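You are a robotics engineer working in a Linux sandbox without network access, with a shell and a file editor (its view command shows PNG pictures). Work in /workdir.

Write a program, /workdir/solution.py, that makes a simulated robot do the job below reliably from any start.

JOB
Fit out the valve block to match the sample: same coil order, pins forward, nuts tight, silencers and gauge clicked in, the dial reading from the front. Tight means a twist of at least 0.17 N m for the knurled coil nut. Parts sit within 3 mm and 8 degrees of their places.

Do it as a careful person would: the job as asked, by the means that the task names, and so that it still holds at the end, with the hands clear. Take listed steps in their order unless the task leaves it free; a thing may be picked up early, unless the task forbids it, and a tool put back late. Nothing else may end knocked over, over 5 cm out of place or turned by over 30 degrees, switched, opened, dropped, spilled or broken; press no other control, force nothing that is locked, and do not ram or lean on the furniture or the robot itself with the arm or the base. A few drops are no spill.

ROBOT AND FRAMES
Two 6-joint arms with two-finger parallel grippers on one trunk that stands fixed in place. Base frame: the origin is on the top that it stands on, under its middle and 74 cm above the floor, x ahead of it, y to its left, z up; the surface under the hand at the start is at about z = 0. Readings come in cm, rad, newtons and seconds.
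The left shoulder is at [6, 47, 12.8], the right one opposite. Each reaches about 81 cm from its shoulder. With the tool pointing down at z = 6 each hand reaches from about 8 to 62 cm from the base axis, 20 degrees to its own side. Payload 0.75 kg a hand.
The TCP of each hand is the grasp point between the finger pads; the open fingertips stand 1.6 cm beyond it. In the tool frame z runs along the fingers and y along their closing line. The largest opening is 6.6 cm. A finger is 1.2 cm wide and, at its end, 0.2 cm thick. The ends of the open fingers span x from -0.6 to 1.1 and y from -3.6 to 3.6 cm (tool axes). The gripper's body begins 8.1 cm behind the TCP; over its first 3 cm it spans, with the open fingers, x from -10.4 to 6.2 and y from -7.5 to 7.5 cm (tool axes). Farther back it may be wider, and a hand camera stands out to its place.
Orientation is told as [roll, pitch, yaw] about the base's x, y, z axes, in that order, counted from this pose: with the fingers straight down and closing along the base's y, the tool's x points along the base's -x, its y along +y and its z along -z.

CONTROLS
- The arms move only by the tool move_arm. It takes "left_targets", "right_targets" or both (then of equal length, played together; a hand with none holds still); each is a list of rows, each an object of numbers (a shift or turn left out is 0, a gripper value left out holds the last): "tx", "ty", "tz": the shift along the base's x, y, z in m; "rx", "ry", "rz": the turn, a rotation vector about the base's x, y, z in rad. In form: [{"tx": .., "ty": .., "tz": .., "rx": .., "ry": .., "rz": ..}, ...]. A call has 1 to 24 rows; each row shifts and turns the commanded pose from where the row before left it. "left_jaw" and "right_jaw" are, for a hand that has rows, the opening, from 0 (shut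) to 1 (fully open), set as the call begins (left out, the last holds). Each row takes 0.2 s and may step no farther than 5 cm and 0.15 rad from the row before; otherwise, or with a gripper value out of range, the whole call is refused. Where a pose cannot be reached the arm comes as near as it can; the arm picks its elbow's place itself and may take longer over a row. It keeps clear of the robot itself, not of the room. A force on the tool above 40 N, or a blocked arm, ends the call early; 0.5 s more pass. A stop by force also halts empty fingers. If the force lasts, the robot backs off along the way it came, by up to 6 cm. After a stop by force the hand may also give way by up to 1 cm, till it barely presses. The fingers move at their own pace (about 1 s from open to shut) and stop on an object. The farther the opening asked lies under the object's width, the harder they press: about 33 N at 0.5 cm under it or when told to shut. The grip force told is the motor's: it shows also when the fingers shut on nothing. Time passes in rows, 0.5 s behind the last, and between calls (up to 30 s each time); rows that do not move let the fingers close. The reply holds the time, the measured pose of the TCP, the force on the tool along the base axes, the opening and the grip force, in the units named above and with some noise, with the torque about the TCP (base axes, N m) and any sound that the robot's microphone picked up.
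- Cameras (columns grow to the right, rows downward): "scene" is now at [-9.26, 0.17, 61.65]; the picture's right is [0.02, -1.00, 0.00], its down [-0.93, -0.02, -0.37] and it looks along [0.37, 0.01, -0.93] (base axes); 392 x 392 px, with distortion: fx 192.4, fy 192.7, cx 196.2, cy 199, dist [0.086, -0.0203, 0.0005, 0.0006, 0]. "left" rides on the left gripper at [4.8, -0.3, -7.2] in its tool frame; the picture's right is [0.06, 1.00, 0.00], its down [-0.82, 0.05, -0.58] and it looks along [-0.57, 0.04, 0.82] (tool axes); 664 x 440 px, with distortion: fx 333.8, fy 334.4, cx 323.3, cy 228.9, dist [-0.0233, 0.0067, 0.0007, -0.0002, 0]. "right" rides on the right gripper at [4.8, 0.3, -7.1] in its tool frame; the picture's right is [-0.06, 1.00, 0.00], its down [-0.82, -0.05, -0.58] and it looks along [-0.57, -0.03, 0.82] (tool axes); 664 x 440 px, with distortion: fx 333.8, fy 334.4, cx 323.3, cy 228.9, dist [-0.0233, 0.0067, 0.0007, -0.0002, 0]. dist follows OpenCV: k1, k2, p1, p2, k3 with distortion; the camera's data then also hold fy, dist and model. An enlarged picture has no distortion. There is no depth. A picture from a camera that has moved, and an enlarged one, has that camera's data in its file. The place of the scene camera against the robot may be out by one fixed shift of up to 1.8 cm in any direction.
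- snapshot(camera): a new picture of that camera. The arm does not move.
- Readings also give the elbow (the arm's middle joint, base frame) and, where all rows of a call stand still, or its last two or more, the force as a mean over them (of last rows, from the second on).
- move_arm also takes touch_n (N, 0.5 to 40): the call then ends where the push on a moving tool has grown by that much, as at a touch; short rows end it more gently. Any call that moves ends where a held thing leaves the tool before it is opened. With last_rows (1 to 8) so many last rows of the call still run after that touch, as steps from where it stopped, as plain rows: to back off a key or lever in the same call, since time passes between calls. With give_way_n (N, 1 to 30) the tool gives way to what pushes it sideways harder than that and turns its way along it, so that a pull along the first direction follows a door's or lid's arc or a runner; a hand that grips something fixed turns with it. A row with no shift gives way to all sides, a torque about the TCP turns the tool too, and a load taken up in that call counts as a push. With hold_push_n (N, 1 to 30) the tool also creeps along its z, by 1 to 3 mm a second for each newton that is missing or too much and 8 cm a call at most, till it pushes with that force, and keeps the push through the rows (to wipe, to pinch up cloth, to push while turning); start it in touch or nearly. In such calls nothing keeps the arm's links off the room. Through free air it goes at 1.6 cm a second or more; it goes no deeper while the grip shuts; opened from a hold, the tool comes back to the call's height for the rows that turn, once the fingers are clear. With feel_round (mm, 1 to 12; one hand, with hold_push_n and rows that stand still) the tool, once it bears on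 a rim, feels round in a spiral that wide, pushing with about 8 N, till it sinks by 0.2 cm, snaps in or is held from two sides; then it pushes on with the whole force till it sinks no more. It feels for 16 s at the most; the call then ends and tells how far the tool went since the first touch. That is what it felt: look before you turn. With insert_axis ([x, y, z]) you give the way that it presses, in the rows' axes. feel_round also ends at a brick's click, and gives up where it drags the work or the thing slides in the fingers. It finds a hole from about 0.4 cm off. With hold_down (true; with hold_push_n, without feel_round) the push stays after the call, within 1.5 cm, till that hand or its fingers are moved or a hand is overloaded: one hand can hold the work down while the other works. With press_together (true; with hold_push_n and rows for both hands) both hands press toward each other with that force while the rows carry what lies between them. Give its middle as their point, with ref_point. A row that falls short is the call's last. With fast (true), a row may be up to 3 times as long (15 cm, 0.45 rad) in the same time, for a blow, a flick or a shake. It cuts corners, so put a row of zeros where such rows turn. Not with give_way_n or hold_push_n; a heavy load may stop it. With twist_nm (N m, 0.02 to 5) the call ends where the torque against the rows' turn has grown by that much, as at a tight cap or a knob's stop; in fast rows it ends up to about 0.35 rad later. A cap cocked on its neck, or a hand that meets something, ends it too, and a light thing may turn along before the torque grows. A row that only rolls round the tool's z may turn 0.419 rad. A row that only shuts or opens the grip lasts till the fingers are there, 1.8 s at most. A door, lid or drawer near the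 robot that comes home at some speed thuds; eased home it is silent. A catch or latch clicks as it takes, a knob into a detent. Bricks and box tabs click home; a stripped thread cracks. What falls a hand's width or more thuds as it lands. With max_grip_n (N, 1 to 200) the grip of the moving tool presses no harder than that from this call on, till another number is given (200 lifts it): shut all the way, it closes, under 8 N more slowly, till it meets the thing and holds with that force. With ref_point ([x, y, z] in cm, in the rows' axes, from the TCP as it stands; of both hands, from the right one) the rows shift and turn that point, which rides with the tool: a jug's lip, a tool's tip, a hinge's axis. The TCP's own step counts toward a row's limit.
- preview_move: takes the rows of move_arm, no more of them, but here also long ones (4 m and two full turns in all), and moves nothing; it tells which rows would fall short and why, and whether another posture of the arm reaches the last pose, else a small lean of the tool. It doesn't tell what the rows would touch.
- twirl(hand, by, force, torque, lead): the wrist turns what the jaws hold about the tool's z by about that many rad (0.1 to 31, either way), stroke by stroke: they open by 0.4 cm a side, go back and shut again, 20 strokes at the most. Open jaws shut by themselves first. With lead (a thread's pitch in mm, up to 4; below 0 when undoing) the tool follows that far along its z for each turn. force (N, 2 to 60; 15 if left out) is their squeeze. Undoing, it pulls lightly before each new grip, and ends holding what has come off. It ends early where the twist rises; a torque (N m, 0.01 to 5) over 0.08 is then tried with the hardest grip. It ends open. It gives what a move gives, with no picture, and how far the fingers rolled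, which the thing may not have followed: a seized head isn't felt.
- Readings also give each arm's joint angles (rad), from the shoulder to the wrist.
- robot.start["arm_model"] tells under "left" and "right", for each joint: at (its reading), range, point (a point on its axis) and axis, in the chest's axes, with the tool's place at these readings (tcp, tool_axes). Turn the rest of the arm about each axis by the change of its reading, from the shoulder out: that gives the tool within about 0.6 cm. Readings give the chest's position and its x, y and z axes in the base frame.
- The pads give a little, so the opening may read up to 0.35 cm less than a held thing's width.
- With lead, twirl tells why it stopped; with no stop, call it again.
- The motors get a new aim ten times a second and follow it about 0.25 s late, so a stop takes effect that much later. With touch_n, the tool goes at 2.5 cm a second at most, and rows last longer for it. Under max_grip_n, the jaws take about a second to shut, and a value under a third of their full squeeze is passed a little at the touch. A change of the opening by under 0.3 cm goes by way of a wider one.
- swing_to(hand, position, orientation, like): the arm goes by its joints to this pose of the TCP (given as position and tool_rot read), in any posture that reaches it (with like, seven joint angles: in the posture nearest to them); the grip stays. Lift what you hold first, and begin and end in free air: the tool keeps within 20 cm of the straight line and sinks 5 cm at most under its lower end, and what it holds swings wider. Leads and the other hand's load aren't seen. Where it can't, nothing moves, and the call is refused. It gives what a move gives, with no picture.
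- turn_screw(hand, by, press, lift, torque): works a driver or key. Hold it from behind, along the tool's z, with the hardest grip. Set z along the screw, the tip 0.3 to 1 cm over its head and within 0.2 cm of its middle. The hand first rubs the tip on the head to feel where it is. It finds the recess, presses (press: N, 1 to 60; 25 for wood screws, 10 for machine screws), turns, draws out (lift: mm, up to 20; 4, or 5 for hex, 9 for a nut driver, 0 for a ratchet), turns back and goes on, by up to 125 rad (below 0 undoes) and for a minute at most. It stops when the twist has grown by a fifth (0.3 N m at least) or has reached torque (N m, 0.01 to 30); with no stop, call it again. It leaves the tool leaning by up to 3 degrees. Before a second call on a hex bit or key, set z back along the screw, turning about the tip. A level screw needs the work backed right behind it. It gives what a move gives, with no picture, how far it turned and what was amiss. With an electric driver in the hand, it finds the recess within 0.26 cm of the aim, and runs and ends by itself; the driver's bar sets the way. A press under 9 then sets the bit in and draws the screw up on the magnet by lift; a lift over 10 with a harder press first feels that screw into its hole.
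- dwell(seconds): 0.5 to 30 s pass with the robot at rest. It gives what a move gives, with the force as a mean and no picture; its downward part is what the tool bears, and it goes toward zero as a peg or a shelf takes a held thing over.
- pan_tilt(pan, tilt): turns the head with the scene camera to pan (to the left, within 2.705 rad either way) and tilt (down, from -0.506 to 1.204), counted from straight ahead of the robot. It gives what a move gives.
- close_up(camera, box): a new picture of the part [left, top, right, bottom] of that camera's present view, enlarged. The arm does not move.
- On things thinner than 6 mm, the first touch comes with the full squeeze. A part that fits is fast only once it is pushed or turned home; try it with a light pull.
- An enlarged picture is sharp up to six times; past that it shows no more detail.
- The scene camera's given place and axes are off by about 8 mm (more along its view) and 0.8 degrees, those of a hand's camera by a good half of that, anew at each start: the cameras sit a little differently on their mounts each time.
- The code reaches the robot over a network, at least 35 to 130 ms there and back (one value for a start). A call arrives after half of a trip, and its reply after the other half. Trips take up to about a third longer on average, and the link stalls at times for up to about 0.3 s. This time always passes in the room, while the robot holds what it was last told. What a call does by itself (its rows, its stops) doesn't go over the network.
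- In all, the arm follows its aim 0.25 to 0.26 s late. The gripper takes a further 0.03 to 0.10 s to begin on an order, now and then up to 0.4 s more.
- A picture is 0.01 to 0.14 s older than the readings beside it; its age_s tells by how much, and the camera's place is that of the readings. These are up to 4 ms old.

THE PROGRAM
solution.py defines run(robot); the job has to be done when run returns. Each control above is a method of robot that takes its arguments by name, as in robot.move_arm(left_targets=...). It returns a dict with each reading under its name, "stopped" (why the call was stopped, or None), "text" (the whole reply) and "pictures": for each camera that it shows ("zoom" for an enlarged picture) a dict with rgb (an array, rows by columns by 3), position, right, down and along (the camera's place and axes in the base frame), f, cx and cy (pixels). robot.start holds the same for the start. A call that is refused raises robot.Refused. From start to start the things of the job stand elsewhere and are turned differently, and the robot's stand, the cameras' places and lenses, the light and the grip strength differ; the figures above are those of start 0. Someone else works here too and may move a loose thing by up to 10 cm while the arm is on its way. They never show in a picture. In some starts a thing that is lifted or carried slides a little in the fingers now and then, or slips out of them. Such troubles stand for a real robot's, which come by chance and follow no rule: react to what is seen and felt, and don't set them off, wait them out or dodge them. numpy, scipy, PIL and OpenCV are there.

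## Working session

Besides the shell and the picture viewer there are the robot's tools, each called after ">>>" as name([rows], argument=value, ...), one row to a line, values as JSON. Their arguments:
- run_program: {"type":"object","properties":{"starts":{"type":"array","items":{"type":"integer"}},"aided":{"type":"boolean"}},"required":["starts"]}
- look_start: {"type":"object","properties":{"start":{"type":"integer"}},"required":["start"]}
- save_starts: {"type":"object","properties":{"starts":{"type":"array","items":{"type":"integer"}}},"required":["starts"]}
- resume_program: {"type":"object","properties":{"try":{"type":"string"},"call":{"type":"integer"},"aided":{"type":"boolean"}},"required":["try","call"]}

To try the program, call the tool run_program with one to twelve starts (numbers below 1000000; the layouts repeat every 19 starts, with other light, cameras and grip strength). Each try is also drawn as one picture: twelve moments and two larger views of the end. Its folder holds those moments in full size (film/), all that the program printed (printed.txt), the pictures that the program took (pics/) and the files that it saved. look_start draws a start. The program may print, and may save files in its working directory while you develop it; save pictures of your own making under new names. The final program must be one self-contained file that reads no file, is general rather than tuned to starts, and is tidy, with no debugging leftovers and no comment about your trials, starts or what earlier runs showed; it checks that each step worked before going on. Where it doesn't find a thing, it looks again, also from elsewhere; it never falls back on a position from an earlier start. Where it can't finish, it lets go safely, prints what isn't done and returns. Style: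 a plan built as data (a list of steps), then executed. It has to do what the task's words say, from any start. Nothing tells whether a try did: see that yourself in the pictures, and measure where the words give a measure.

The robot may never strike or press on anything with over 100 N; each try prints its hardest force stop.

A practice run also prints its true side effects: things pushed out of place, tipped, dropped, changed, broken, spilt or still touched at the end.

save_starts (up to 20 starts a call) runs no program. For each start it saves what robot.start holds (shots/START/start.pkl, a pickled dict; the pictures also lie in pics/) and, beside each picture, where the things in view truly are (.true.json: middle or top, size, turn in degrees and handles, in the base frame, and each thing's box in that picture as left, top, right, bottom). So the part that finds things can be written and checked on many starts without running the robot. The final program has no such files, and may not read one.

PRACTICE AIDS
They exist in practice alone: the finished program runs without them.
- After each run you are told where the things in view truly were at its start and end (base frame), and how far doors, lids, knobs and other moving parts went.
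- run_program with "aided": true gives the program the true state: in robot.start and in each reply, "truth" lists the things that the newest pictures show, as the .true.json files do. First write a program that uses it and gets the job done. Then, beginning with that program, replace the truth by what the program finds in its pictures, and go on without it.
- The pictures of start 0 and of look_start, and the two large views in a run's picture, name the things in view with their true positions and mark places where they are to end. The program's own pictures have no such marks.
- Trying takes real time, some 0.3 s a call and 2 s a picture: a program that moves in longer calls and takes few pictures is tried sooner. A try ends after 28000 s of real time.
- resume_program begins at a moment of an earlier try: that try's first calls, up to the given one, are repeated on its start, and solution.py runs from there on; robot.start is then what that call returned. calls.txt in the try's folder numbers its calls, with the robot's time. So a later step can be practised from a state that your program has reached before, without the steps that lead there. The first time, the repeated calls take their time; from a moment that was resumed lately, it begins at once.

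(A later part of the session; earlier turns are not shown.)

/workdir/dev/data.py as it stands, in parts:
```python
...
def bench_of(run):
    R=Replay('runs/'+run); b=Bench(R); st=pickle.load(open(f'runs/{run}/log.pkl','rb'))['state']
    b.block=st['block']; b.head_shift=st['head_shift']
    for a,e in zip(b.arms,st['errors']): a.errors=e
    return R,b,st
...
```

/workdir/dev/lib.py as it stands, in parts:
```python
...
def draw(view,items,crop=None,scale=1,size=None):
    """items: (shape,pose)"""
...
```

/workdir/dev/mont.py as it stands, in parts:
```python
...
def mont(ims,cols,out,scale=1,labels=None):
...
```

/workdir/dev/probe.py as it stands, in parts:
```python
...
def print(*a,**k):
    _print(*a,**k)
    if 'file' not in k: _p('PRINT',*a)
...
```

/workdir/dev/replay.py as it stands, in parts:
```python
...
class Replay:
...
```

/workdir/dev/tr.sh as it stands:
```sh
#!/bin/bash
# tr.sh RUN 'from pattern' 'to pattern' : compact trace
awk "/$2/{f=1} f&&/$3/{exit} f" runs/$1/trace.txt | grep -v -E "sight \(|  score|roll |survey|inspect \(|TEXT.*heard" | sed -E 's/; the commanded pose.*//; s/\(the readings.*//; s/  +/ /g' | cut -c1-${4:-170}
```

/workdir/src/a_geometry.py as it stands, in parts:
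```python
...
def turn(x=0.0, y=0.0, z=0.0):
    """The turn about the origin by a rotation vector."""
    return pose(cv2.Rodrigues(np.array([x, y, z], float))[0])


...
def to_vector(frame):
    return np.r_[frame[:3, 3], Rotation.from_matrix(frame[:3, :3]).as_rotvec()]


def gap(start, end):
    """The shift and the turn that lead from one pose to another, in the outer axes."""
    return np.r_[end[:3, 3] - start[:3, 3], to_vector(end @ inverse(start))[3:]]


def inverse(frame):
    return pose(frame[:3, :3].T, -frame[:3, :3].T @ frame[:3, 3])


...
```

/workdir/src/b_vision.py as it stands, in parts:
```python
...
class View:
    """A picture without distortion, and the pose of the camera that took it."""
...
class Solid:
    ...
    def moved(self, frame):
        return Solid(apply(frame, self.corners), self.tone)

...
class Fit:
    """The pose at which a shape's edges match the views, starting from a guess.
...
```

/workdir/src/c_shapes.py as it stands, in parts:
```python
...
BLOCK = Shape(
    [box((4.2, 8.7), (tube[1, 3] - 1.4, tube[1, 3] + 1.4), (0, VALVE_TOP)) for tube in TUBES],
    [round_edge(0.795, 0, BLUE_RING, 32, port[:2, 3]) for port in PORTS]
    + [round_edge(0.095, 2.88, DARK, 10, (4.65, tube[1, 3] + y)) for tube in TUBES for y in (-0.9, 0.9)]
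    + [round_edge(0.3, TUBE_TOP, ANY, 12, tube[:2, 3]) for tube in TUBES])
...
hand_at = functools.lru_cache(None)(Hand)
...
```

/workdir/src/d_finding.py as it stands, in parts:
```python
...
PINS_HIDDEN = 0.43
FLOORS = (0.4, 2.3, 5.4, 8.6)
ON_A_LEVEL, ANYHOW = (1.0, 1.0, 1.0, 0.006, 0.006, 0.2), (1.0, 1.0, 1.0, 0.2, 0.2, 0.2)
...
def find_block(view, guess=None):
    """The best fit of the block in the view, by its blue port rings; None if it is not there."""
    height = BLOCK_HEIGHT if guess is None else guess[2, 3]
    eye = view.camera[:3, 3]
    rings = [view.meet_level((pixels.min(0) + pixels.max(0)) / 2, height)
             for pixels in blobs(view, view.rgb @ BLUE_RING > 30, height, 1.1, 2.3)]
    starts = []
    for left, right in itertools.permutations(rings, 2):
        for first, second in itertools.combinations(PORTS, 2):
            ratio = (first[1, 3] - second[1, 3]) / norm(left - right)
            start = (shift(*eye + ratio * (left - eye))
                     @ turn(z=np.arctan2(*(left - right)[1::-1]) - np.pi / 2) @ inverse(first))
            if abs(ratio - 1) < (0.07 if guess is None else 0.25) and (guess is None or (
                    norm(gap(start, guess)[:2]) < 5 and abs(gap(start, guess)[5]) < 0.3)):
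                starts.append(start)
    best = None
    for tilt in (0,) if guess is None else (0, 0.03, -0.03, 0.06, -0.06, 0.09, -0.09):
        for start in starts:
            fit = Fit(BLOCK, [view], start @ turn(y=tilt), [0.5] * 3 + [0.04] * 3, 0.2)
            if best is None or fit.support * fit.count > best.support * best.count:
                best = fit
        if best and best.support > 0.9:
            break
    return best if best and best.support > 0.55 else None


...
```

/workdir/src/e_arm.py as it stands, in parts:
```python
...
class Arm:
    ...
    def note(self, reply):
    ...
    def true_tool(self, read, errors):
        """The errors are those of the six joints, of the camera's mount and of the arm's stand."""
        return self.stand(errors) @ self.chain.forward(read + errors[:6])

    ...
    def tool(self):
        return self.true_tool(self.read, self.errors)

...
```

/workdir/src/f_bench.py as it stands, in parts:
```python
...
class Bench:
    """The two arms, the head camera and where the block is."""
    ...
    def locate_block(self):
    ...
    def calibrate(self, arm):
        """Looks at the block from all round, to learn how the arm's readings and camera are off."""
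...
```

>>> run_program(starts=[19,20,21,22,23,24,25,26,27,28,34,35])

```text
start 19: the program ran to its end; ended at 1052 s after 549 calls; force stops 0; side effects: none; picture: runs/022_start19/film.png
truly, at the start (base frame, cm): green valve coil middle [16.2, 23.6, 2.3], turned -46.0 degrees; orange valve coil middle [19.1, 19.5, 2.3], turned -60.0 degrees; blue valve coil middle [13.1, 27.9, 2.3], turned -50.0 degrees; knurled coil nut middle [8.2, 24.4, 1.5], turned -54.0 degrees; knurled coil nut middle [11.2, 20.2, 1.5], turned -54.0 degrees; knurled coil nut middle [12.4, 15.7, 1.5], turned 4.0 degrees; silencer middle [26.7, -20.9, 3.2], turned -106.0 degrees; silencer middle [25.5, -25.2, 3.2], turned -106.0 degrees; pressure gauge middle [23.9, -31.0, 2.7], turned -106.0 degrees; kit board middle [24.6, -26.5, 1.1], turned -106.0 degrees; kit board middle [13.7, 21.9, 0.4], turned -54.0 degrees; green parts bin middle [55.5, -33.0, 3.8], turned -88.0 degrees
truly, at the end (base frame, cm): green valve coil middle [27.9, 2.2, 6.7], turned -90.0 degrees; orange valve coil middle [27.9, -3.0, 6.7], turned -90.0 degrees; blue valve coil middle [27.9, -8.2, 6.7], turned -90.0 degrees; knurled coil nut middle [28.5, 2.2, 8.9], turned 114.0 degrees; knurled coil nut middle [28.5, -3.0, 8.9], turned 20.0 degrees; knurled coil nut middle [28.5, -8.2, 8.9], turned -32.0 degrees; silencer middle [21.9, 3.2, 3.4], turned -128.0 degrees; silencer middle [21.9, -9.2, 3.4], turned -106.0 degrees; pressure gauge middle [21.9, -3.0, 2.9], turned -90.0 degrees; kit board middle [24.7, -26.5, 1.1], turned -106.0 degrees; green parts bin middle [55.5, -33.0, 3.8], turned -88.0 degrees; kit board middle [13.7, 21.9, 0.4], turned -54.0 degrees
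Done.
calls 549 real 1331 cpu 105

start 20: the program ran to its end; ended at 969 s after 529 calls; force stops 0; side effects: none; picture: runs/022_start20/film.png
truly, at the start (base frame, cm): green valve coil middle [24.6, 27.8, 2.3], turned -61.0 degrees; orange valve coil middle [27.2, 24.0, 2.3], turned -77.0 degrees; blue valve coil middle [23.8, 33.8, 2.3], turned -67.0 degrees; knurled coil nut middle [18.2, 31.9, 1.5], turned -71.0 degrees; knurled coil nut middle [19.8, 27.0, 1.5], turned -71.0 degrees; knurled coil nut middle [21.5, 22.0, 1.5], turned -71.0 degrees; silencer middle [19.9, -15.2, 3.2], turned -119.0 degrees; silencer middle [17.7, -19.1, 3.2], turned -119.0 degrees; pressure gauge middle [13.5, -29.6, 2.0], turned -157.0 degrees; kit board middle [16.5, -20.2, 1.1], turned -119.0 degrees; kit board middle [22.7, 27.9, 0.4], turned -71.0 degrees; green parts bin middle [55.5, -28.0, 3.8], turned -88.0 degrees
truly, at the end (base frame, cm): green valve coil middle [27.9, 7.2, 6.7], turned -91.0 degrees; orange valve coil middle [27.9, 2.0, 6.7], turned -90.0 degrees; blue valve coil middle [27.9, -3.2, 6.7], turned -90.0 degrees; knurled coil nut middle [28.5, 7.2, 8.9], turned -94.0 degrees; knurled coil nut middle [28.5, -3.2, 8.9], turned 22.0 degrees; knurled coil nut middle [28.5, 2.0, 8.9], turned -20.0 degrees; silencer middle [21.9, -4.2, 3.4], turned -145.0 degrees; silencer middle [21.9, 8.2, 3.4], turned -141.0 degrees; pressure gauge middle [21.9, 2.0, 2.9], turned -90.0 degrees; kit board middle [22.7, 27.9, 0.4], turned -71.0 degrees; green parts bin middle [55.5, -28.0, 3.8], turned -88.0 degrees; kit board middle [16.5, -20.2, 1.1], turned -119.0 degrees
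Done.
calls 529 real 1281 cpu 103

start 21: the program ran to its end; ended at 983 s after 544 calls; force stops 0; side effects: none; picture: runs/022_start21/film.png
truly, at the start (base frame, cm): green valve coil middle [24.2, 25.3, 2.3], turned -70.0 degrees; orange valve coil middle [25.2, 20.4, 2.3], turned -84.0 degrees; blue valve coil middle [23.1, 30.5, 2.3], turned -74.0 degrees; knurled coil nut middle [17.2, 29.3, 1.5], turned -78.0 degrees; knurled coil nut middle [18.3, 24.2, 1.5], turned -78.0 degrees; knurled coil nut middle [19.4, 19.1, 1.5], turned -78.0 degrees; silencer middle [17.8, -5.3, 3.2], turned -61.0 degrees; silencer middle [20.0, -9.3, 3.2], turned -61.0 degrees; pressure gauge middle [20.4, -32.5, 2.0], turned -180.0 degrees; kit board middle [21.2, 24.8, 0.4], turned -78.0 degrees
truly, at the end (base frame, cm): green valve coil middle [32.9, 7.2, 6.7], turned -90.0 degrees; orange valve coil middle [32.9, 2.0, 6.7], turned -90.0 degrees; blue valve coil middle [32.9, -3.2, 6.7], turned -90.0 degrees; knurled coil nut middle [33.5, 2.0, 8.9], turned -123.0 degrees; knurled coil nut middle [33.5, 7.2, 8.9], turned -46.0 degrees; knurled coil nut middle [33.5, -3.2, 8.9], turned -29.0 degrees; silencer middle [26.9, 8.2, 3.4], turned -34.0 degrees; silencer middle [26.9, -4.2, 3.4], turned -83.0 degrees; pressure gauge middle [26.9, 2.0, 2.9], turned -90.0 degrees; kit board middle [21.2, 24.8, 0.4], turned -78.0 degrees; green parts bin middle [60.5, -28.0, 3.8], turned -88.0 degrees
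Done.
calls 544 real 1278 cpu 100

start 22: the program ran to its end; ended at 1069 s after 546 calls; force stops 0; side effects: none; picture: runs/022_start22/film.png
truly, at the start (base frame, cm): green valve coil middle [8.1, 26.7, 2.3], turned -111.0 degrees; orange valve coil middle [5.7, 22.3, 2.3], turned -125.0 degrees; blue valve coil middle [10.7, 31.3, 2.3], turned -115.0 degrees; knurled coil nut middle [5.5, 34.3, 1.5], turned -119.0 degrees; knurled coil nut middle [3.2, 28.1, 1.5], turned 149.0 degrees; knurled coil nut middle [0.4, 25.2, 1.5], turned -119.0 degrees; silencer middle [4.4, -13.5, 3.2], turned -89.0 degrees; silencer middle [4.5, -18.0, 3.2], turned -89.0 degrees; pressure gauge middle [4.5, -24.0, 2.7], turned -89.0 degrees; kit board middle [5.6, 28.3, 0.4], turned -119.0 degrees; green parts bin middle [45.5, -23.0, 3.8], turned -88.0 degrees
truly, at the end (base frame, cm): green valve coil middle [17.9, 12.2, 6.7], turned -90.0 degrees; orange valve coil middle [17.9, 7.0, 6.7], turned -90.0 degrees; blue valve coil middle [17.9, 1.8, 6.7], turned -90.0 degrees; knurled coil nut middle [18.5, 12.2, 8.9], turned -45.0 degrees; knurled coil nut middle [18.5, 7.0, 8.9], turned 146.0 degrees; knurled coil nut middle [18.5, 1.8, 8.9], turned -80.0 degrees; silencer middle [11.9, 0.8, 3.4], turned -133.0 degrees; silencer middle [11.9, 13.2, 3.4], turned -111.0 degrees; pressure gauge middle [11.9, 7.0, 2.9], turned -90.0 degrees; green parts bin middle [45.5, -23.0, 3.8], turned -88.0 degrees; kit board middle [5.6, 28.3, 0.4], turned -119.0 degrees
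Done.
calls 546 real 1370 cpu 101

start 23: the program ran to its end; ended at 1016 s after 575 calls; force stops 0; side effects: none; picture: runs/022_start23/film.png
truly, at the start (base frame, cm): green valve coil middle [20.1, 18.7, 2.3], turned -108.0 degrees; orange valve coil middle [19.6, 11.5, 2.3], turned 33.0 degrees; blue valve coil middle [22.4, 23.4, 2.3], turned -112.0 degrees; knurled coil nut middle [17.0, 26.1, 1.5], turned -116.0 degrees; knurled coil nut middle [14.8, 21.4, 1.5], turned -116.0 degrees; knurled coil nut middle [12.5, 16.7, 1.5], turned -116.0 degrees; silencer middle [32.3, -14.4, 3.2], turned -77.0 degrees; silencer middle [33.4, -18.8, 3.2], turned -77.0 degrees; pressure gauge middle [34.7, -24.6, 2.7], turned -77.0 degrees; kit board middle [33.2, -20.3, 1.1], turned -77.0 degrees; kit board middle [17.5, 20.1, 0.4], turned -116.0 degrees; green parts bin middle [60.5, -28.0, 3.8], turned -88.0 degrees
truly, at the end (base frame, cm): green valve coil middle [32.9, 7.2, 6.7], turned -90.0 degrees; orange valve coil middle [32.9, 2.0, 6.7], turned -90.0 degrees; blue valve coil middle [32.9, -3.2, 6.7], turned -90.0 degrees; knurled coil nut middle [33.5, 7.2, 8.9], turned -65.0 degrees; knurled coil nut middle [33.5, -3.2, 8.9], turned -26.0 degrees; knurled coil nut middle [33.5, 2.0, 8.9], turned -120.0 degrees; silencer middle [26.9, 8.2, 3.4], turned -101.0 degrees; silencer middle [26.9, -4.2, 3.4], turned -77.0 degrees; pressure gauge middle [26.9, 2.0, 2.9], turned -90.0 degrees; kit board middle [33.3, -20.3, 1.1], turned -77.0 degrees; kit board middle [17.5, 20.1, 0.4], turned -116.0 degrees; green parts bin middle [60.5, -28.0, 3.8], turned -88.0 degrees
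Done.
calls 575 real 1345 cpu 111

start 24: the program ran to its end; ended at 1040 s after 577 calls; force stops 0; side effects: none; picture: runs/022_start24/film.png
truly, at the start (base frame, cm): green valve coil middle [22.5, 28.5, 2.3], turned -67.0 degrees; orange valve coil middle [23.8, 23.6, 2.3], turned -81.0 degrees; blue valve coil middle [20.5, 34.7, 2.3], turned -36.0 degrees; knurled coil nut middle [15.3, 32.1, 1.5], turned -75.0 degrees; knurled coil nut middle [16.7, 27.1, 1.5], turned -75.0 degrees; knurled coil nut middle [18.0, 22.0, 1.5], turned -75.0 degrees; silencer middle [40.4, -12.6, 3.2], turned -86.0 degrees; silencer middle [40.7, -17.1, 3.2], turned -86.0 degrees; pressure gauge middle [22.3, -33.5, 2.0], turned 33.0 degrees; kit board middle [19.6, 27.8, 0.4], turned -75.0 degrees; kit board middle [40.4, -18.6, 1.1], turned -86.0 degrees
truly, at the end (base frame, cm): green valve coil middle [32.9, 7.2, 6.7], turned -90.0 degrees; orange valve coil middle [32.9, 2.0, 6.7], turned -90.0 degrees; blue valve coil middle [32.9, -3.2, 6.7], turned -90.0 degrees; knurled coil nut middle [33.5, 2.0, 8.9], turned -37.0 degrees; knurled coil nut middle [33.5, 7.2, 8.9], turned 20.0 degrees; knurled coil nut middle [33.5, -3.2, 8.9], turned -82.0 degrees; silencer middle [26.9, 8.2, 3.4], turned -108.0 degrees; silencer middle [26.9, -4.2, 3.4], turned -86.0 degrees; pressure gauge middle [26.9, 2.0, 2.9], turned -90.0 degrees; kit board middle [19.6, 27.8, 0.4], turned -75.0 degrees; kit board middle [40.3, -18.6, 1.1], turned -86.0 degrees; green parts bin middle [60.5, -28.0, 3.8], turned -88.0 degrees
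Done.
calls 577 real 1316 cpu 102

start 25: the program ran to its end; ended at 1062 s after 581 calls; force stops 0; side effects: none; picture: runs/022_start25/film.png
truly, at the start (base frame, cm): green valve coil middle [18.0, 26.8, 2.3], turned -83.0 degrees; orange valve coil middle [20.1, 19.8, 2.3], turned -20.0 degrees; blue valve coil middle [18.1, 32.1, 2.3], turned -87.0 degrees; knurled coil nut middle [12.9, 33.0, 1.5], turned 33.0 degrees; knurled coil nut middle [12.0, 27.0, 1.5], turned -91.0 degrees; knurled coil nut middle [12.0, 21.8, 1.5], turned -91.0 degrees; silencer middle [12.0, -16.6, 3.2], turned -87.0 degrees; silencer middle [12.2, -21.1, 3.2], turned -87.0 degrees; pressure gauge middle [12.5, -27.1, 2.7], turned -87.0 degrees; kit board middle [15.0, 26.9, 0.4], turned -91.0 degrees; green parts bin middle [50.5, -28.0, 3.8], turned -88.0 degrees; kit board middle [11.8, -22.6, 1.1], turned -87.0 degrees
truly, at the end (base frame, cm): green valve coil middle [22.9, 7.2, 6.7], turned -90.0 degrees; orange valve coil middle [22.9, 2.0, 6.7], turned -92.0 degrees; blue valve coil middle [22.9, -3.2, 6.7], turned -90.0 degrees; knurled coil nut middle [23.5, 2.0, 8.9], turned 127.0 degrees; knurled coil nut middle [23.5, -3.2, 8.9], turned -18.0 degrees; knurled coil nut middle [23.5, 7.2, 8.9], turned -37.0 degrees; silencer middle [16.9, -4.2, 3.4], turned -109.0 degrees; silencer middle [16.9, 8.2, 3.4], turned -109.0 degrees; pressure gauge middle [16.9, 2.0, 2.9], turned -90.0 degrees; kit board middle [15.0, 26.9, 0.4], turned -91.0 degrees; green parts bin middle [50.5, -28.0, 3.8], turned -88.0 degrees; kit board middle [11.8, -22.5, 1.1], turned -87.0 degrees
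Done.
calls 581 real 1350 cpu 104

start 26: the program ran to its end; ended at 1033 s after 545 calls; force stops 0; side effects: none; picture: runs/022_start26/film.png
truly, at the start (base frame, cm): green valve coil middle [6.8, 27.1, 2.3], turned -50.0 degrees; orange valve coil middle [9.5, 22.8, 2.3], turned -64.0 degrees; blue valve coil middle [4.0, 31.6, 2.3], turned -54.0 degrees; knurled coil nut middle [-2.6, 29.8, 1.5], turned -84.0 degrees; knurled coil nut middle [1.7, 24.1, 1.5], turned -58.0 degrees; knurled coil nut middle [5.2, 18.1, 1.5], turned -103.0 degrees; silencer middle [12.7, -8.6, 2.7], turned 94.0 degrees; silencer middle [27.7, -18.7, 3.2], turned -98.0 degrees; pressure gauge middle [26.9, -24.7, 2.7], turned -98.0 degrees; green parts bin middle [45.5, -28.0, 3.8], turned -88.0 degrees; kit board middle [27.0, -20.2, 1.1], turned -98.0 degrees; green parts bin middle [45.5, 81.0, 3.8], turned -87.0 degrees
truly, at the end (base frame, cm): green valve coil middle [17.9, 7.2, 6.7], turned -90.0 degrees; orange valve coil middle [17.9, 2.0, 6.7], turned -90.0 degrees; blue valve coil middle [17.9, -3.2, 6.7], turned -90.0 degrees; knurled coil nut middle [18.5, 7.2, 8.9], turned 11.0 degrees; knurled coil nut middle [18.5, 2.0, 8.9], turned -40.0 degrees; knurled coil nut middle [18.5, -3.2, 8.9], turned -30.0 degrees; silencer middle [11.9, 8.2, 3.4], turned 140.0 degrees; silencer middle [11.9, -4.2, 3.4], turned -98.0 degrees; pressure gauge middle [11.9, 2.0, 2.9], turned -90.0 degrees; green parts bin middle [45.5, -28.0, 3.8], turned -88.0 degrees; kit board middle [27.0, -20.2, 1.1], turned -98.0 degrees; kit board middle [4.2, 25.6, 0.4], turned -58.0 degrees
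Done.
calls 545 real 1307 cpu 102

start 27: the program ran to its end; ended at 1075 s after 590 calls; force stops 0; side effects: none; picture: runs/022_start27/film.png
truly, at the start (base frame, cm): green valve coil middle [10.3, 23.1, 2.3], turned -64.0 degrees; orange valve coil middle [11.8, 18.3, 2.3], turned -78.0 degrees; blue valve coil middle [7.2, 28.4, 2.3], turned -146.0 degrees; knurled coil nut middle [2.6, 25.0, 1.5], turned -179.0 degrees; knurled coil nut middle [4.5, 21.3, 1.5], turned -72.0 degrees; knurled coil nut middle [6.1, 16.4, 1.5], turned -72.0 degrees; silencer middle [12.1, -12.5, 3.2], turned -86.0 degrees; silencer middle [12.5, -17.0, 3.2], turned -86.0 degrees; pressure gauge middle [22.5, -27.9, 2.0], turned 152.0 degrees; green parts bin middle [50.5, -28.0, 3.8], turned -88.0 degrees; kit board middle [7.4, 22.2, 0.4], turned -72.0 degrees
truly, at the end (base frame, cm): green valve coil middle [22.9, 7.2, 6.7], turned -90.0 degrees; orange valve coil middle [22.9, 2.0, 6.7], turned -90.0 degrees; blue valve coil middle [22.9, -3.2, 6.7], turned -90.0 degrees; knurled coil nut middle [23.5, 2.0, 8.9], turned -101.0 degrees; knurled coil nut middle [23.5, 7.2, 8.9], turned -55.0 degrees; knurled coil nut middle [23.5, -3.2, 8.9], turned -55.0 degrees; silencer middle [16.9, 8.2, 3.4], turned -130.0 degrees; silencer middle [16.9, -4.2, 3.4], turned -109.0 degrees; pressure gauge middle [16.9, 2.0, 2.9], turned -90.0 degrees; green parts bin middle [50.5, -28.0, 3.8], turned -88.0 degrees; kit board middle [12.1, -18.5, 1.1], turned -86.0 degrees; kit board middle [7.4, 22.2, 0.4], turned -72.0 degrees
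Done.
calls 590 real 1362 cpu 104

start 28: the program ran to its end; ended at 2615 s after 1385 calls; force stops 0; side effects: none; picture: runs/022_start28/film.png
truly, at the start (base frame, cm): green valve coil middle [25.4, 32.8, 2.3], turned -99.0 degrees; orange valve coil middle [25.6, 25.7, 2.3], turned -10.0 degrees; blue valve coil middle [28.2, 39.1, 2.3], turned 5.0 degrees; knurled coil nut middle [21.3, 39.7, 1.5], turned -107.0 degrees; knurled coil nut middle [19.7, 34.7, 1.5], turned -107.0 degrees; knurled coil nut middle [18.2, 29.7, 1.5], turned -107.0 degrees; silencer middle [9.0, -11.5, 3.2], turned -105.0 degrees; silencer middle [7.8, -15.9, 3.2], turned -105.0 degrees; pressure gauge middle [6.2, -21.7, 2.7], turned -105.0 degrees; kit board middle [22.6, 33.8, 0.4], turned -107.0 degrees; green parts bin middle [50.5, -23.0, 3.8], turned -88.0 degrees
truly, at the end (base frame, cm): green valve coil middle [22.9, 12.2, 6.7], turned -90.0 degrees; orange valve coil middle [22.9, 7.0, 6.7], turned -90.0 degrees; blue valve coil middle [22.9, 1.8, 6.7], turned -90.0 degrees; knurled coil nut middle [23.5, 1.8, 8.9], turned -138.0 degrees; knurled coil nut middle [23.5, 7.0, 8.9], turned -172.0 degrees; knurled coil nut middle [23.5, 12.2, 8.9], turned -83.0 degrees; silencer middle [9.0, -11.5, 3.2], turned -100.0 degrees; silencer middle [16.9, 13.2, 3.4], turned 169.0 degrees; pressure gauge middle [16.9, 7.0, 2.9], turned -91.0 degrees; kit board middle [22.6, 33.8, 0.4], turned -107.0 degrees; green parts bin middle [50.5, -23.0, 3.8], turned -88.0 degrees
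middle nut tight: the nut is no longer where it was
left silencer in: the silencer does not go into its place
left silencer in: neither hand can take the silencer to its place
left silencer in: the silencer has not clicked in
right silencer in: the silencer does not go into its place
right silencer in: neither hand can take the silencer to its place
right silencer in: neither hand can take the silencer to its place
right silencer in: the silencer does not go into its place
right silencer in: the silencer does not go into its place
right silencer in: neither hand can take the silencer to its place
Not done: right silencer in
calls 1385 real 3750 cpu 551

start 34: the program ran to its end; ended at 1242 s after 655 calls; force stops 0; side effects: none; picture: runs/022_start34/film.png
truly, at the start (base frame, cm): green valve coil middle [27.4, 20.1, 2.3], turned -56.0 degrees; orange valve coil middle [29.6, 15.6, 2.3], turned -70.0 degrees; blue valve coil middle [25.1, 24.8, 2.3], turned -60.0 degrees; knurled coil nut middle [19.7, 22.2, 1.5], turned -64.0 degrees; knurled coil nut middle [22.0, 17.5, 1.5], turned -64.0 degrees; knurled coil nut middle [24.3, 12.9, 1.5], turned -64.0 degrees; silencer middle [16.8, -18.1, 3.2], turned -79.0 degrees; silencer middle [17.7, -22.5, 3.2], turned -79.0 degrees; pressure gauge middle [18.9, -28.4, 2.7], turned -79.0 degrees; kit board middle [24.7, 18.9, 0.4], turned -64.0 degrees; kit board middle [17.5, -24.0, 1.1], turned -79.0 degrees; green parts bin middle [60.5, -33.0, 3.8], turned -88.0 degrees
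truly, at the end (base frame, cm): green valve coil middle [32.9, 2.2, 6.7], turned -89.0 degrees; orange valve coil middle [32.9, -3.0, 6.7], turned -86.0 degrees; blue valve coil middle [32.9, -8.1, 6.7], turned -90.0 degrees; knurled coil nut middle [33.5, -3.0, 8.9], turned -71.0 degrees; knurled coil nut middle [33.5, 2.2, 8.9], turned -70.0 degrees; knurled coil nut middle [33.5, -8.2, 8.9], turned -111.0 degrees; silencer middle [26.9, -9.2, 3.4], turned -101.0 degrees; silencer middle [26.9, 3.2, 3.4], turned -123.0 degrees; pressure gauge middle [26.9, -3.0, 2.9], turned -90.0 degrees; kit board middle [17.5, -24.1, 1.1], turned -79.0 degrees; kit board middle [25.2, 18.8, 0.4], turned -65.0 degrees; green parts bin middle [60.5, -33.0, 3.8], turned -88.0 degrees
Done.
calls 655 real 1514 cpu 121

start 35: the program ran to its end; ended at 1323 s after 735 calls; force stops 0; side effects: none; picture: runs/022_start35/film.png
truly, at the start (base frame, cm): green valve coil middle [9.9, -24.1, 2.3], turned 108.0 degrees; orange valve coil middle [7.4, -19.5, 2.3], turned 48.0 degrees; blue valve coil middle [10.8, -29.2, 2.3], turned 104.0 degrees; knurled coil nut middle [16.7, -28.3, 1.5], turned 100.0 degrees; knurled coil nut middle [16.6, -21.8, 1.5], turned 81.0 degrees; knurled coil nut middle [15.0, -18.0, 1.5], turned 100.0 degrees; silencer middle [29.0, 15.9, 3.2], turned 104.0 degrees; silencer middle [27.9, 20.3, 3.2], turned 104.0 degrees; pressure gauge middle [10.4, 25.8, 2.0], turned 177.0 degrees; kit board middle [28.0, 21.9, 1.1], turned 104.0 degrees; kit board middle [12.9, -23.6, 0.4], turned 100.0 degrees
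truly, at the end (base frame, cm): green valve coil middle [12.1, -2.2, 6.7], turned 90.0 degrees; orange valve coil middle [12.1, 3.0, 6.7], turned 90.0 degrees; blue valve coil middle [12.1, 8.2, 6.7], turned 90.0 degrees; knurled coil nut middle [11.5, 8.2, 8.9], turned 117.0 degrees; knurled coil nut middle [11.5, 3.0, 8.9], turned -3.0 degrees; knurled coil nut middle [11.5, -2.2, 8.9], turned -6.0 degrees; silencer middle [18.1, -3.2, 3.4], turned 104.0 degrees; silencer middle [18.1, 9.2, 3.4], turned 124.0 degrees; pressure gauge middle [18.1, 3.0, 2.9], turned 90.0 degrees; kit board middle [27.9, 22.0, 1.1], turned 104.0 degrees; kit board middle [12.9, -23.6, 0.4], turned 100.0 degrees
right nut tight: the right hand does not get to its place
right nut tight: the nut is no longer where it was
Done.
calls 735 real 1751 cpu 155
```

```bash
cd /workdir; cp -r src dev/src_v022; dev/tr.sh 022_start28 'perform .left sil' 'perform .right sil' 150 | cut -c1-150 | head -100
```

```text
481 perform (left silencer in) cpu 108
486 identify silencer 1 False 0.67 [ 7.54 -16.37 1.33 -1.1 0.19 -0. ] up [-0. -0.02 1. ]
487 next_move ([ 7.54 -16.37 1.33 -1.1 0.19 -0. ]) -> (right, w1.56, [ 0. -0.04 4.68 11.25 -11.25 89.5 ], [16.09 13.17 0.9 0. 0. -2.63], 0)
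504 load silencer like 0.72 swung 0.72 held [ -1.1 0.17 -4.71 -11.13 11.94 -89.4 ] change [-0.03 0.18 0.19 -0.59 0.28 0.15]
504 aim [0. 0. 0. 0. 0. 0.]
508 push to z 6.44 off [-0.01 0.14 0.63] F [ 0. -3. 8.6] w 1.46
509 push to z 6.14 off [0.03 0.33 0.92] F [ 0.5 0.5 10.5] w 1.46
511 load silencer like 0.64 swung 0.72 held [ -1.24 0.16 -4.53 -11.65 12.17 -89.34] change [ 0.13 -0.01 -0.18 0.18 0.48 -0.05]
511 aim [0. 0. 0. 0. 0. 0.]
515 push to z 6.30 off [0.14 0.34 0.76] F [0.2 2.1 8.7] w 1.46
516 push to z 6.00 off [0.14 0.48 1.04] F [-0.9 -3.5 7.3] w 1.46
518 load silencer like 0.59 swung 0.68 held [ -1.41 0.17 -4.3 -11.75 12.82 -89.35] change [ 0.17 0.01 -0.23 -0.34 0.48 0.09]
518 aim [0. 0. 0. 0. 0. 0.]
525 push to z 6.12 off [0.02 0.44 0.84] F [0.7 0.8 9.6] w 1.46
527 load silencer like 0.51 swung 0.72 held [ -1.95 0.16 -4.37 -21.27 21.88 -88.06] change [ 0.54 -0.01 0.07 0.28 11.86 -0.12]
527 aim [0. 0. 0. 0. 0. 0.]
531 push to z 6.37 off [0.05 0.13 0.55] F [-0.9 0.3 6.6] w 1.46
532 push to z 6.07 off [0.05 0.15 0.86] F [-1.6 -5.1 5. ] w 1.46
534 load silencer like 0.71 swung 0.73 held [ -1.99 0.16 -4.33 -21.41 22.04 -88.04] change [ 0.04 0. -0.04 -0.01 0.19 0. ]
534 aim [0. 0. 0. 0. 0. 0.]
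539 push to z 6.36 off [-0.19 0.15 0.54] F [0.6 2.9 8.1] w 1.46
540 push to z 6.06 off [-0.19 0.26 0.83] F [-3.4 -6.2 7.2] w 1.46
542 load silencer like 0.68 swung 0.72 held [ -2.03 0.18 -4.28 -21.49 22.53 -88.05] change [ 0.04 0.02 -0.05 -0.24 0.36 0.13]
542 aim [0. 0. 0. 0. 0. 0.]
550 push to z 6.33 off [-0.01 0.23 0.57] F [-1.4 -0.8 6.8] w 1.46
551 push to z 6.03 off [0.02 0.34 0.84] F [-1.4 -0.5 9. ] w 1.46
553 load silencer like 0.68 swung 0.71 held [ -2.05 0.17 -4.28 -22.02 22.89 -87.94] change [ 0.02 -0.01 -0. 0.1 0.57 -0.06]
553 aim [0. 0. 0. 0. 0. 0.]
556 push to z 6.34 off [-0.11 0.1 0.59] F [-0.6 -0.7 5.4] w 1.46
557 push to z 6.04 off [-0.08 0.26 0.82] F [-0.2 2. 10.4] w 1.46
559 load silencer like 0.70 swung 0.71 held [ -2.08 0.17 -4.26 -22.54 23.35 -87.83] change [ 0.03 -0. -0.01 0.03 0.63 -0.02]
559 aim [0. 0. 0. 0. 0. 0.]
565 push to z 6.34 off [-0.11 0.15 0.55] F [-0.7 0.7 6.2] w 1.46
566 push to z 6.04 off [-0.08 0.26 0.82] F [-0.9 -0.7 9. ] w 1.46
568 load silencer like 0.69 swung 0.71 held [ -2.19 0.16 -4.17 -23.36 23.99 -87.66] change [ 0.1 -0.01 -0.1 0.1 0.93 -0.07]
568 aim [0. 0. 0. 0. 0. 0.]
570 push to z 6.30 off [-0.05 0.11 0.58] F [-1. -2.2 6.1] w 1.46
571 push to z 6.00 off [-0.03 0.26 0.83] F [ 0.3 3. 10.6] w 1.46
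573 load silencer like 0.65 swung 0.73 held [ -2.25 0.16 -4.11 -23.9 24.39 -87.54] change [ 0.06 -0. -0.06 0.08 0.61 -0.05]
573 aim [0. 0. 0. 0. 0. 0.]
575 push to z 6.28 off [0.05 0.21 0.57] F [-0.2 0.7 7.1] w 1.46
576 push to z 5.98 off [0.07 0.33 0.85] F [-0.6 -0.3 7.9] w 1.46
576 PRINT left silencer in: the silencer does not go into its place
576 recover () cpu 123
580 load silencer like 0.63 swung 0.69 held [ -2.23 0.19 -4.15 -23.92 25.14 -87.59] change [-0.02 0.03 0.04 -0.41 0.48 0.24]
580 aim [0. 0. 0. 0. 0. 0.]
584 push to z 6.40 off [-0.14 -0.04 0.07] F [ 0.2 -0.2 3.5] w 1.46
593 identify silencer 1 False 0.41 [16.09 13.27 -1.88 0.04 -0.01 -2.63] up [0. 0. 1.]
596 identify silencer 2 True 0.35 [16.1 13.19 0.8 0.42 -0.21 -2.63] up [0. 0.01 1. ]
612 identify silencer 2 True 0.51 [ 7.73 -16.2 1.35 -1.16 -0.52 0. ] up [ 0.01 -0.02 1. ]
619 identify silencer 2 True 0.51 [ 8.7 -12.17 1.22 -1.65 0.36 -0.02] up [-0.01 -0.03 1. ]
622 identify silencer 1 True 0.26 [ 43.68 -20.42 3.12 53.94 55.86 -75.55] up [-0.95 0. 0.32]
635 identify silencer 2 True 0.41 [15.81 6.97 -2.16 -0.04 0.06 -0.01] up [-0. -0. 1.]
642 identify silencer 2 True 0.27 [ 4.99 -14.45 8.32 89.26 64.93 -77.26] up [-0.99 0. -0.14]
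649 identify silencer 2 True 0.53 [ 16.05 0.64 3.52 3.93 -17.8 -0.62] up [-0.31 0.07 -0.95]
649 next_move TROUBLE neither hand can take the silencer to its place
649 PRINT left silencer in: neither hand can take the silencer to its place
649 recover () cpu 179
668 identify silencer 2 True 0.52 [ 8.69 -12.15 1.16 -1.46 0.38 -0. ] up [-0.01 -0.03 1. ]
676 identify silencer 2 True 0.53 [ 7.63 -16.21 1.59 -1.04 -0.41 -0. ] up [ 0.01 -0.02 1. ]
677 next_move ([ 7.63 -16.21 1.59 -1.04 -0.41 -0. ]) -> (right, w1.56, [ 0.39 0. 4.02 0. 14.32 0. ], [ 16.09 13.17 0.9 -0. -0. -92.64], 0)
693 load silencer like 0.55 swung 0.56 held [ 0.72 0.12 -4.11 -0.45 -14.49 0.47] change [-0.1 0.12 0.18 0.36 0.02 0.09]
693 aim [0. 0. 0. 0. 0. 0.]
705 push to z 5.76 off [-0.24 0.11 0.29] F [0.2 0.9 5.2] w 1.46
706 push to z 5.06 off [-0.27 0.29 0.95] F [ 1.1 3. 11. ] w 1.46
707 push to z 4.81 off [-0.24 0.34 1.18] F [ 0.4 5.7 13.5] w 1.46
708 push to z 4.56 off [-0.22 0.39 1.43] F [-1.2 -2.2 8.8] w 1.46
709 push to z 4.31 off [-0.2 0.5 1.66] F [-0.5 1.1 12.5] w 1.46
710 push to z 4.06 off [-0.11 0.5 1.9 ] F [ 1.4 5. 15.4] w 1.46
711 push to z 3.81 off [-0.17 0.67 2.11] F [-1.7 -5.2 15.9] w 1.46
712 push to z 3.56 off [-0.16 0.72 2.35] F [ 0.4 6. 18.2] w 1.46
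715 PRINT left silencer in: the silencer has not clicked in
715 recover () cpu 211
725 identify silencer 2 True 0.75 [16.18 14.22 2.39 0.06 0.08 -2.63] up [-0. 0. 1.]
726 next_move ([16.18 14.22 2.39 0.06 0.08 -2.63]) -> (left, w1.56, [-0. 0. 3.8 0. -0. 0. ], [16.09 13.17 0.9 0. 0. -2.63], 0)
740 load silencer like 0.72 swung 0.73 held [ 0.05 0.01 -3.84 0.24 0.26 -0.03] change [-0.05 0.01 0.04 -0.24 -0.08 0. ]
740 aim [ 0.05 0.03 -0.01 0.06 -0.19 0.07]
747 push to z 5.43 off [ 0.01 -0.04 0.1 ] F [-0.5 -1.1 3.2] w 1.46
748 push to z 4.73 off [ 0.02 -0.02 -0.02] F [ 1.1 -0.9 2.1] w 1.46
752 confirm 0.81 [-0.03 0.01 0.01 0.02 0.03 0. ]
```

```bash
cd /workdir; head -5 runs/022_start28/trace.txt | cut -c1-250; cat dev/data.py; cat > dev/t30.py <<'E'
# replay calibration, print residuals
import sys,pickle; sys.path.insert(0,'dev')
from lib import *; from replay import Replay,Diverged
for run in sys.argv[1:]:
    R=Replay('runs/'+run); b=Bench(R)
    try:
        b.locate_block(); print(run,'first',to_vector(b.block))
        for arm in b.arms: b.calibrate(arm)
    except Diverged as d: print('diverged',d)
    for arm,read,view,fit in b.sightings:
        cam=arm.true_tool(read,arm.errors)@arm.mount
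        m=to_vector(inverse(fit.pose)@view.camera@inverse(cam)@b.block)
        print(arm.side,read.round(2),'sup %.2f n %d'%(fit.support,fit.count),(m*[1,1,1,57.3,57.3,57.3]).round(2))
    for a in b.arms: print(a.errors.round(3))
    print(to_vector(b.block))
E
python dev/t30.py 022_start28
```

```text
80   survey coi84(24,26) coi82(27,40) nut82(17,30) nut80(20,40) nut80(18,35) gau73(6,-22) coi69(25,33) sil66(7,-16) sil65(8,-12) sil48(43,-19 L)
80 boards ['[ 3.43 -19.54 11.95 -8.34]', '[ 2.39 -26.28 12.01 -9.73]', '[ 0.89 -23.98 11.92 -8.37]', '[ 0.65 -26.23 11.76 -10.8 ]', '[58.24 31.45 62.54 53.51]']
80 block [15.8 6.98 2.4 0. 0. -2.63] 15
80 perform (left coil on) cpu 48
83     identify coil 1 False 0.90 [ 26.15 32.24 0.81 0.1 -0.31 -12.04] up [0.01 0. 1. ]
# per run: a list of hand-camera pictures with the calibrated camera pose and the truth
import sys,pickle,os; sys.path.insert(0,'dev')
from lib import *; from replay import *; from mont import mont
def bench_of(run):
    R=Replay('runs/'+run); b=Bench(R); st=pickle.load(open(f'runs/{run}/log.pkl','rb'))['state']
    b.block=st['block']; b.head_shift=st['head_shift']
    for a,e in zip(b.arms,st['errors']): a.errors=e
    return R,b,st
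def build(run):
    R,b,st=bench_of(run); out=[]
    for n in range(1,len(R.log)+1):
        name,k,r=R.log[n-1]
        if name in('move_arm','swing_to'):
            for a in b.arms:
                if a.side+'_targets' in k or k.get('hand')==a.side: a.note(r)
        if name=='close_up' and k['camera']!='scene':
            a=b.arms[k['camera']=='right']
            out.append(dict(run=run,n=n,file=R.files[n],pic=r['pictures']['zoom'],tool=a.tool,camera=a.tool@a.mount,width=a.width,truth=r.get('truth'),side=a.side,block=b.block,tones=st['tones']))
    pickle.dump(out,open(f'runs/{run}/shots.pkl','wb'))
def shots(run):
    if not os.path.exists(f'runs/{run}/shots.pkl'): build(run)
    return pickle.load(open(f'runs/{run}/shots.pkl','rb'))
def shot(run,n): return [s for s in shots(run) if s['n']<=n][-1]
def view_of(s):
    v=View(dict(s['pic'],rgb=cv2.imread(s['file'])[...,::-1].copy()),s['camera'])
    v.blinds=[(solid.moved(s['tool']),0.06) for solid in fingers(s['width'])]
    return v
if __name__=='__main__':
    for run in sys.argv[1:]: build(run)
022_start28 first [17.994  7.893  2.4    0.     0.     0.017]
left [1.27 0.2  1.6  0.   1.35 1.27] sup 0.94 n 192 [ 0.02 -0.02  0.02 -0.03 -0.09  0.01]
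left [1.1  0.31 1.47 0.27 1.53 1.08] sup 0.95 n 178 [-0.    0.   -0.01 -0.02 -0.05 -0.08]
left [ 1.35  0.27  1.54 -0.11  1.5   0.66] sup 0.97 n 148 [0.01 0.01 0.   0.07 0.03 0.  ]
left [ 1.2   0.15  1.68  0.05  1.35 -0.31] sup 0.99 n 192 [-0.01 -0.   -0.02  0.07  0.04  0.01]
left [ 1.05  0.14  1.72  0.2   1.28 -1.3 ] sup 0.99 n 180 [-0.   -0.01 -0.01 -0.01 -0.01 -0.04]
left [ 1.15  0.24  1.55  0.04  1.39 -1.95] sup 0.99 n 178 [ 0.01 -0.    0.04 -0.01  0.05  0.08]
left [ 1.22  0.16  1.66 -0.02  1.22 -2.75] sup 0.99 n 175 [ 0.01  0.01  0.01 -0.03 -0.    0.03]
left [1.23 0.31 1.45 0.05 1.43 2.72] sup 0.99 n 188 [-0.01 -0.   -0.01 -0.01  0.01  0.02]
left [ 1.32  0.1   1.75 -0.05  1.15  2.05] sup 0.96 n 171 [-0.01  0.01 -0.01 -0.04 -0.1  -0.01]
left [ 1.43  0.18  1.69 -0.21  1.29  1.51] sup 0.99 n 179 [-0.02 -0.    0.   -0.03  0.06 -0.04]
right [1.24 0.58 1.04 0.17 1.43 0.53] sup 0.70 n 165 [-0.04 -0.13  0.56 -1.41 -1.64 -0.78]
right [ 1.27  0.67  0.88  0.04  1.61 -0.26] sup 0.68 n 171 [ 0.05 -0.29  0.56 -2.15 -2.43  0.16]
right [ 1.21  0.89  0.48  0.06  1.81 -1.92] sup 0.70 n 143 [-0.02  0.08 -0.1  -0.19  1.83  0.59]
right [ 1.28  0.66  0.9  -0.06  1.46 -2.71] sup 0.60 n 192 [-0.06 -0.05 -0.23  0.13 -0.05  0.14]
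right [ 1.45  0.79  0.71 -0.24  1.66  1.42] sup 1.00 n 160 [-0.    0.01 -0.    0.09 -0.06 -0.14]
[ 0.06  -0.003 -0.002 -0.048 -0.036  0.006  0.378  0.118 -0.5   -0.002 -0.006 -0.    -0.002  0.147 -0.105 -0.001  0.003 -0.001]
[ 0.038  0.015 -0.022 -0.01  -0.029  0.087 -0.143 -0.58  -0.928 -0.    -0.004  0.005  0.005 -0.147 -0.146  0.002  0.002  0.   ]
[15.802  6.981  2.4    0.     0.    -0.046]
```

```bash
cd /workdir; sed -i 's/in fingers(s\[.width.\])/in hand_at(s["width"]).fingers/' dev/data.py; cat > dev/t31.py <<'E'
import sys,pickle; sys.path.insert(0,'dev')
from lib import *; from replay import Replay,Diverged; from mont import mont
R=Replay('runs/'+sys.argv[1]); b=Bench(R); rec=[]
import lib
_fb=lib.find_block
def fb(view,guess=None):
    f=_fb(view,guess); rec.append((view,guess,f,R.k)); return f
lib.find_block=fb
b.locate_block()
for arm in b.arms: b.calibrate(arm)
pickle.dump([(v,g,k) for v,g,f,k in rec],open('/tmp/rec.pkl','wb'))
ims=[];lab=[]
for v,g,f,k in rec[11:]:
    ims.append(draw(v,[(BLOCK,f.pose)] if f else [(BLOCK,g)],scale=1)); lab.append('%d %s'%(k,'%.2f'%f.support if f else None))
    print(k,v.size,None if f is None else (gap(g,f.pose)*[1,1,1,57,57,57]).round(1))
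mont(ims,3,'v/a.png',0.6,lab)
E
python dev/t31.py 022_start28
```

```text
44 [664 441] [-1.7 -1.6 -1.3 -0.   2.1  0.5]
47 [664 441] [-0.8 -0.7 -0.2  0.6  0.9 -1.3]
51 [664 441] None
55 [664 441] [ 0.6 -0.3  0.4 -1.  -6.  -1.2]
59 [664 441] [-0.2  0.6  0.8 -1.5  0.8 -0.1]
64 [664 441] [-0.2 -0.  -0.  -1.6  0.6  0.4]
```

View /workdir/v/a.png

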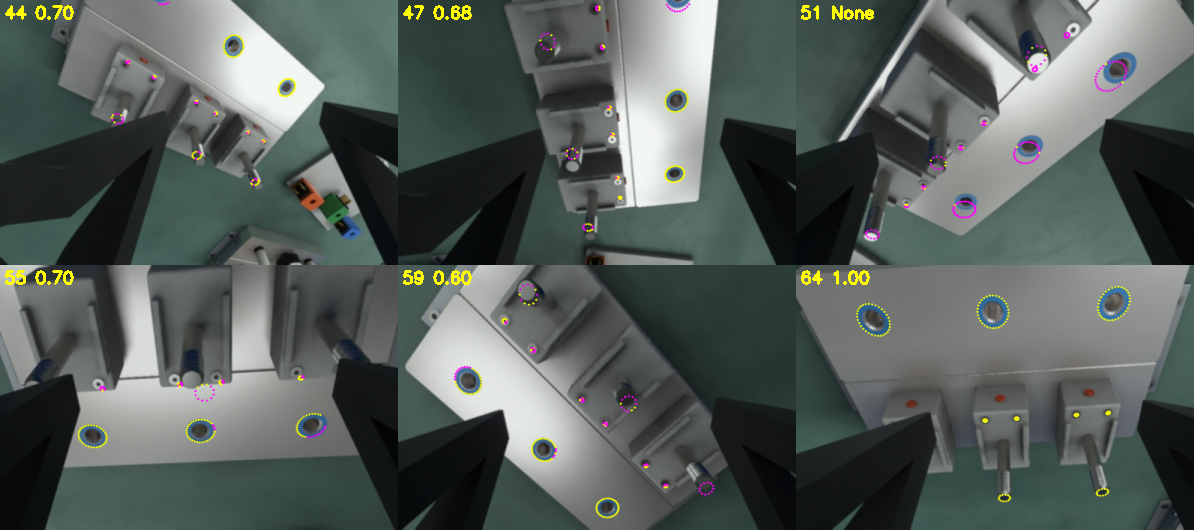

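```bash
cd /workdir; python - <<'X'
from dev.sub import *
sub(D,'''    for tilt in (0,) if guess is None else (0, 0.03, -0.03, 0.06, -0.06, 0.09, -0.09):
        for start in starts:
            fit = Fit(BLOCK, [view], start @ turn(y=tilt), [0.5] * 3 + [0.04] * 3, 0.2)
''','''    for tilt in TILTS[:1 if guess is None else None]:
        for start in starts:
            fit = Fit(BLOCK, [view], start @ turn(*tilt), [0.5] * 3 + [0.04] * 3, 0.2)
''')
sub(D,'''FLOORS = (0.4''','''TILTS = sorted(itertools.product(0.035 * np.arange(-4, 5), repeat=2), key=norm)[:57]
FLOORS = (0.4''')
X
cat > dev/t32.py <<'E'
# find_block from uncalibrated camera poses on the recorded calibration views
import sys,time; sys.path.insert(0,'dev')
from data import *
for run in sys.argv[1:]:
    R,b,st=bench_of(run); out=[]; t0=time.time()
    for a in b.arms: a.errors=np.zeros(18)
    for n in range(1,st['k']):
        name,k,r=R.log[n-1]
        if name in('move_arm','swing_to'):
            for a in b.arms:
                if a.side+'_targets' in k or k.get('hand')==a.side: a.note(r)
        if name=='close_up' and k['camera']!='scene':
            a=b.arms[k['camera']=='right']; v=View(R.at(n)['pictures']['zoom'],a.tool@a.mount); v.blinds=[(s.moved(a.tool),0.06) for s in hand_at(a.width).fingers]
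            f=find_block(v,b.block); out.append(a.side[0]+('%.0f'%(100*f.support) if f else '--'))
    print(run,' '.join(out),'%.0fs'%(time.time()-t0),flush=True)
E
(python dev/t32.py 022_start{28,19,20,21,22,23} 021_start{7,12,15,17} 019_start{3,10} > /tmp/a.txt 2>&1 & python dev/t32.py 022_start{24,25,26,27,34,35} 021_start{18,16,0,4} 019_start{13,14} > /tmp/b.txt 2>&1; wait); cat /tmp/a.txt /tmp/b.txt
```

```text
022_start28 l94 l95 l95 l99 l99 l96 l99 l99 l94 l97 r72 r68 r94 r80 r97 r88 10s
022_start19 l96 l97 l99 l98 l94 l97 l100 l99 l98 l98 r99 r99 r100 r99 r100 r99 r97 r97 r98 r100 1s
022_start20 l97 l91 l99 l99 l62 l72 l92 l100 l98 l96 r99 r99 r100 r99 r100 r99 r100 r98 r99 8s
022_start21 l99 l100 l97 l98 l98 l98 l99 l96 l100 r97 r97 r97 r100 r99 r100 1s
022_start22 l98 l89 l94 l95 l96 l91 l100 l99 l99 l90 r99 r99 r99 r100 r96 r77 r98 r93 10s
022_start23 l98 l100 l99 l100 l89 l97 l99 l100 l98 l98 r97 r100 r99 r98 r91 r98 r98 4s
021_start7 l98 l100 l99 l99 l99 l97 l99 l99 l99 l100 r99 r93 r99 r97 r97 r99 r99 r99 r96 2s
021_start12 l97 l100 l98 l99 l98 l92 l96 l100 l99 l99 r97 r98 r100 r98 r100 r99 r99 r96 r100 2s
021_start15 l96 l97 l97 l97 l94 l92 r95 r93 r100 r100 r100 r97 r90 r97 r98 r91 3s
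021_start17 l99 l96 l99 l98 l100 l97 l98 l97 l100 r99 r97 r99 r99 r92 r99 r97 r98 r100 r100 1s
019_start3 l100 l97 l99 l96 l97 l87 l99 l98 l99 l99 r89 r92 r99 r100 r91 r-- r98 r95 11s
019_start10 l99 l100 l98 l98 l98 l98 l99 l99 l99 l99 r99 r99 r99 r97 r99 r97 2s
022_start24 l99 l99 l96 l99 l97 l97 l96 l99 l97 l99 r99 r100 r98 r100 r97 r100 1s
022_start25 l93 l97 l89 l98 l99 l98 l98 l100 l98 l99 r96 r95 r100 r98 r100 r99 r99 r96 r99 3s
022_start26 l87 l91 l97 l90 l92 l95 l99 l99 l89 l86 r99 r99 r100 r98 r100 r99 r97 r98 r99 8s
022_start27 l95 l91 l95 l97 l99 l90 l100 l100 l95 l97 r99 r100 r100 r100 r100 r99 r97 r90 r100 2s
022_start34 l99 l99 l97 l99 l97 l99 l95 l100 r98 r99 r100 r99 r100 r97 r96 r98 r100 r95 2s
022_start35 l97 l98 l100 l100 l99 l99 l97 l100 l100 l96 r93 r84 r96 r96 r99 r94 r87 r97 r-- 4s
021_start18 l95 l91 l90 l98 l98 l99 l100 l99 l94 r93 r89 r100 r98 r96 r99 r100 r97 r99 r95 5s
021_start16 l99 l96 l99 l100 l98 l97 l100 l99 l100 l79 r93 r89 r94 r95 r95 r90 r89 r-- 6s
021_start0 l98 l100 l99 l98 l96 l99 l100 l100 l100 l100 r94 r96 r100 r98 r97 r95 r97 r97 r100 r93 1s
021_start4 l94 l99 l97 l98 l92 l97 l100 l97 l99 l93 r87 r100 r97 r97 r93 r97 r100 4s
019_start13 l98 l95 l98 l100 l100 l96 l98 r98 r91 r100 r99 r97 r91 r98 r98 r99 r95 1s
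019_start14 l98 l99 l98 l99 l99 l99 l99 l99 l97 l100 r95 r94 r100 r99 r95 r99 r100 r96 r100 2s
```

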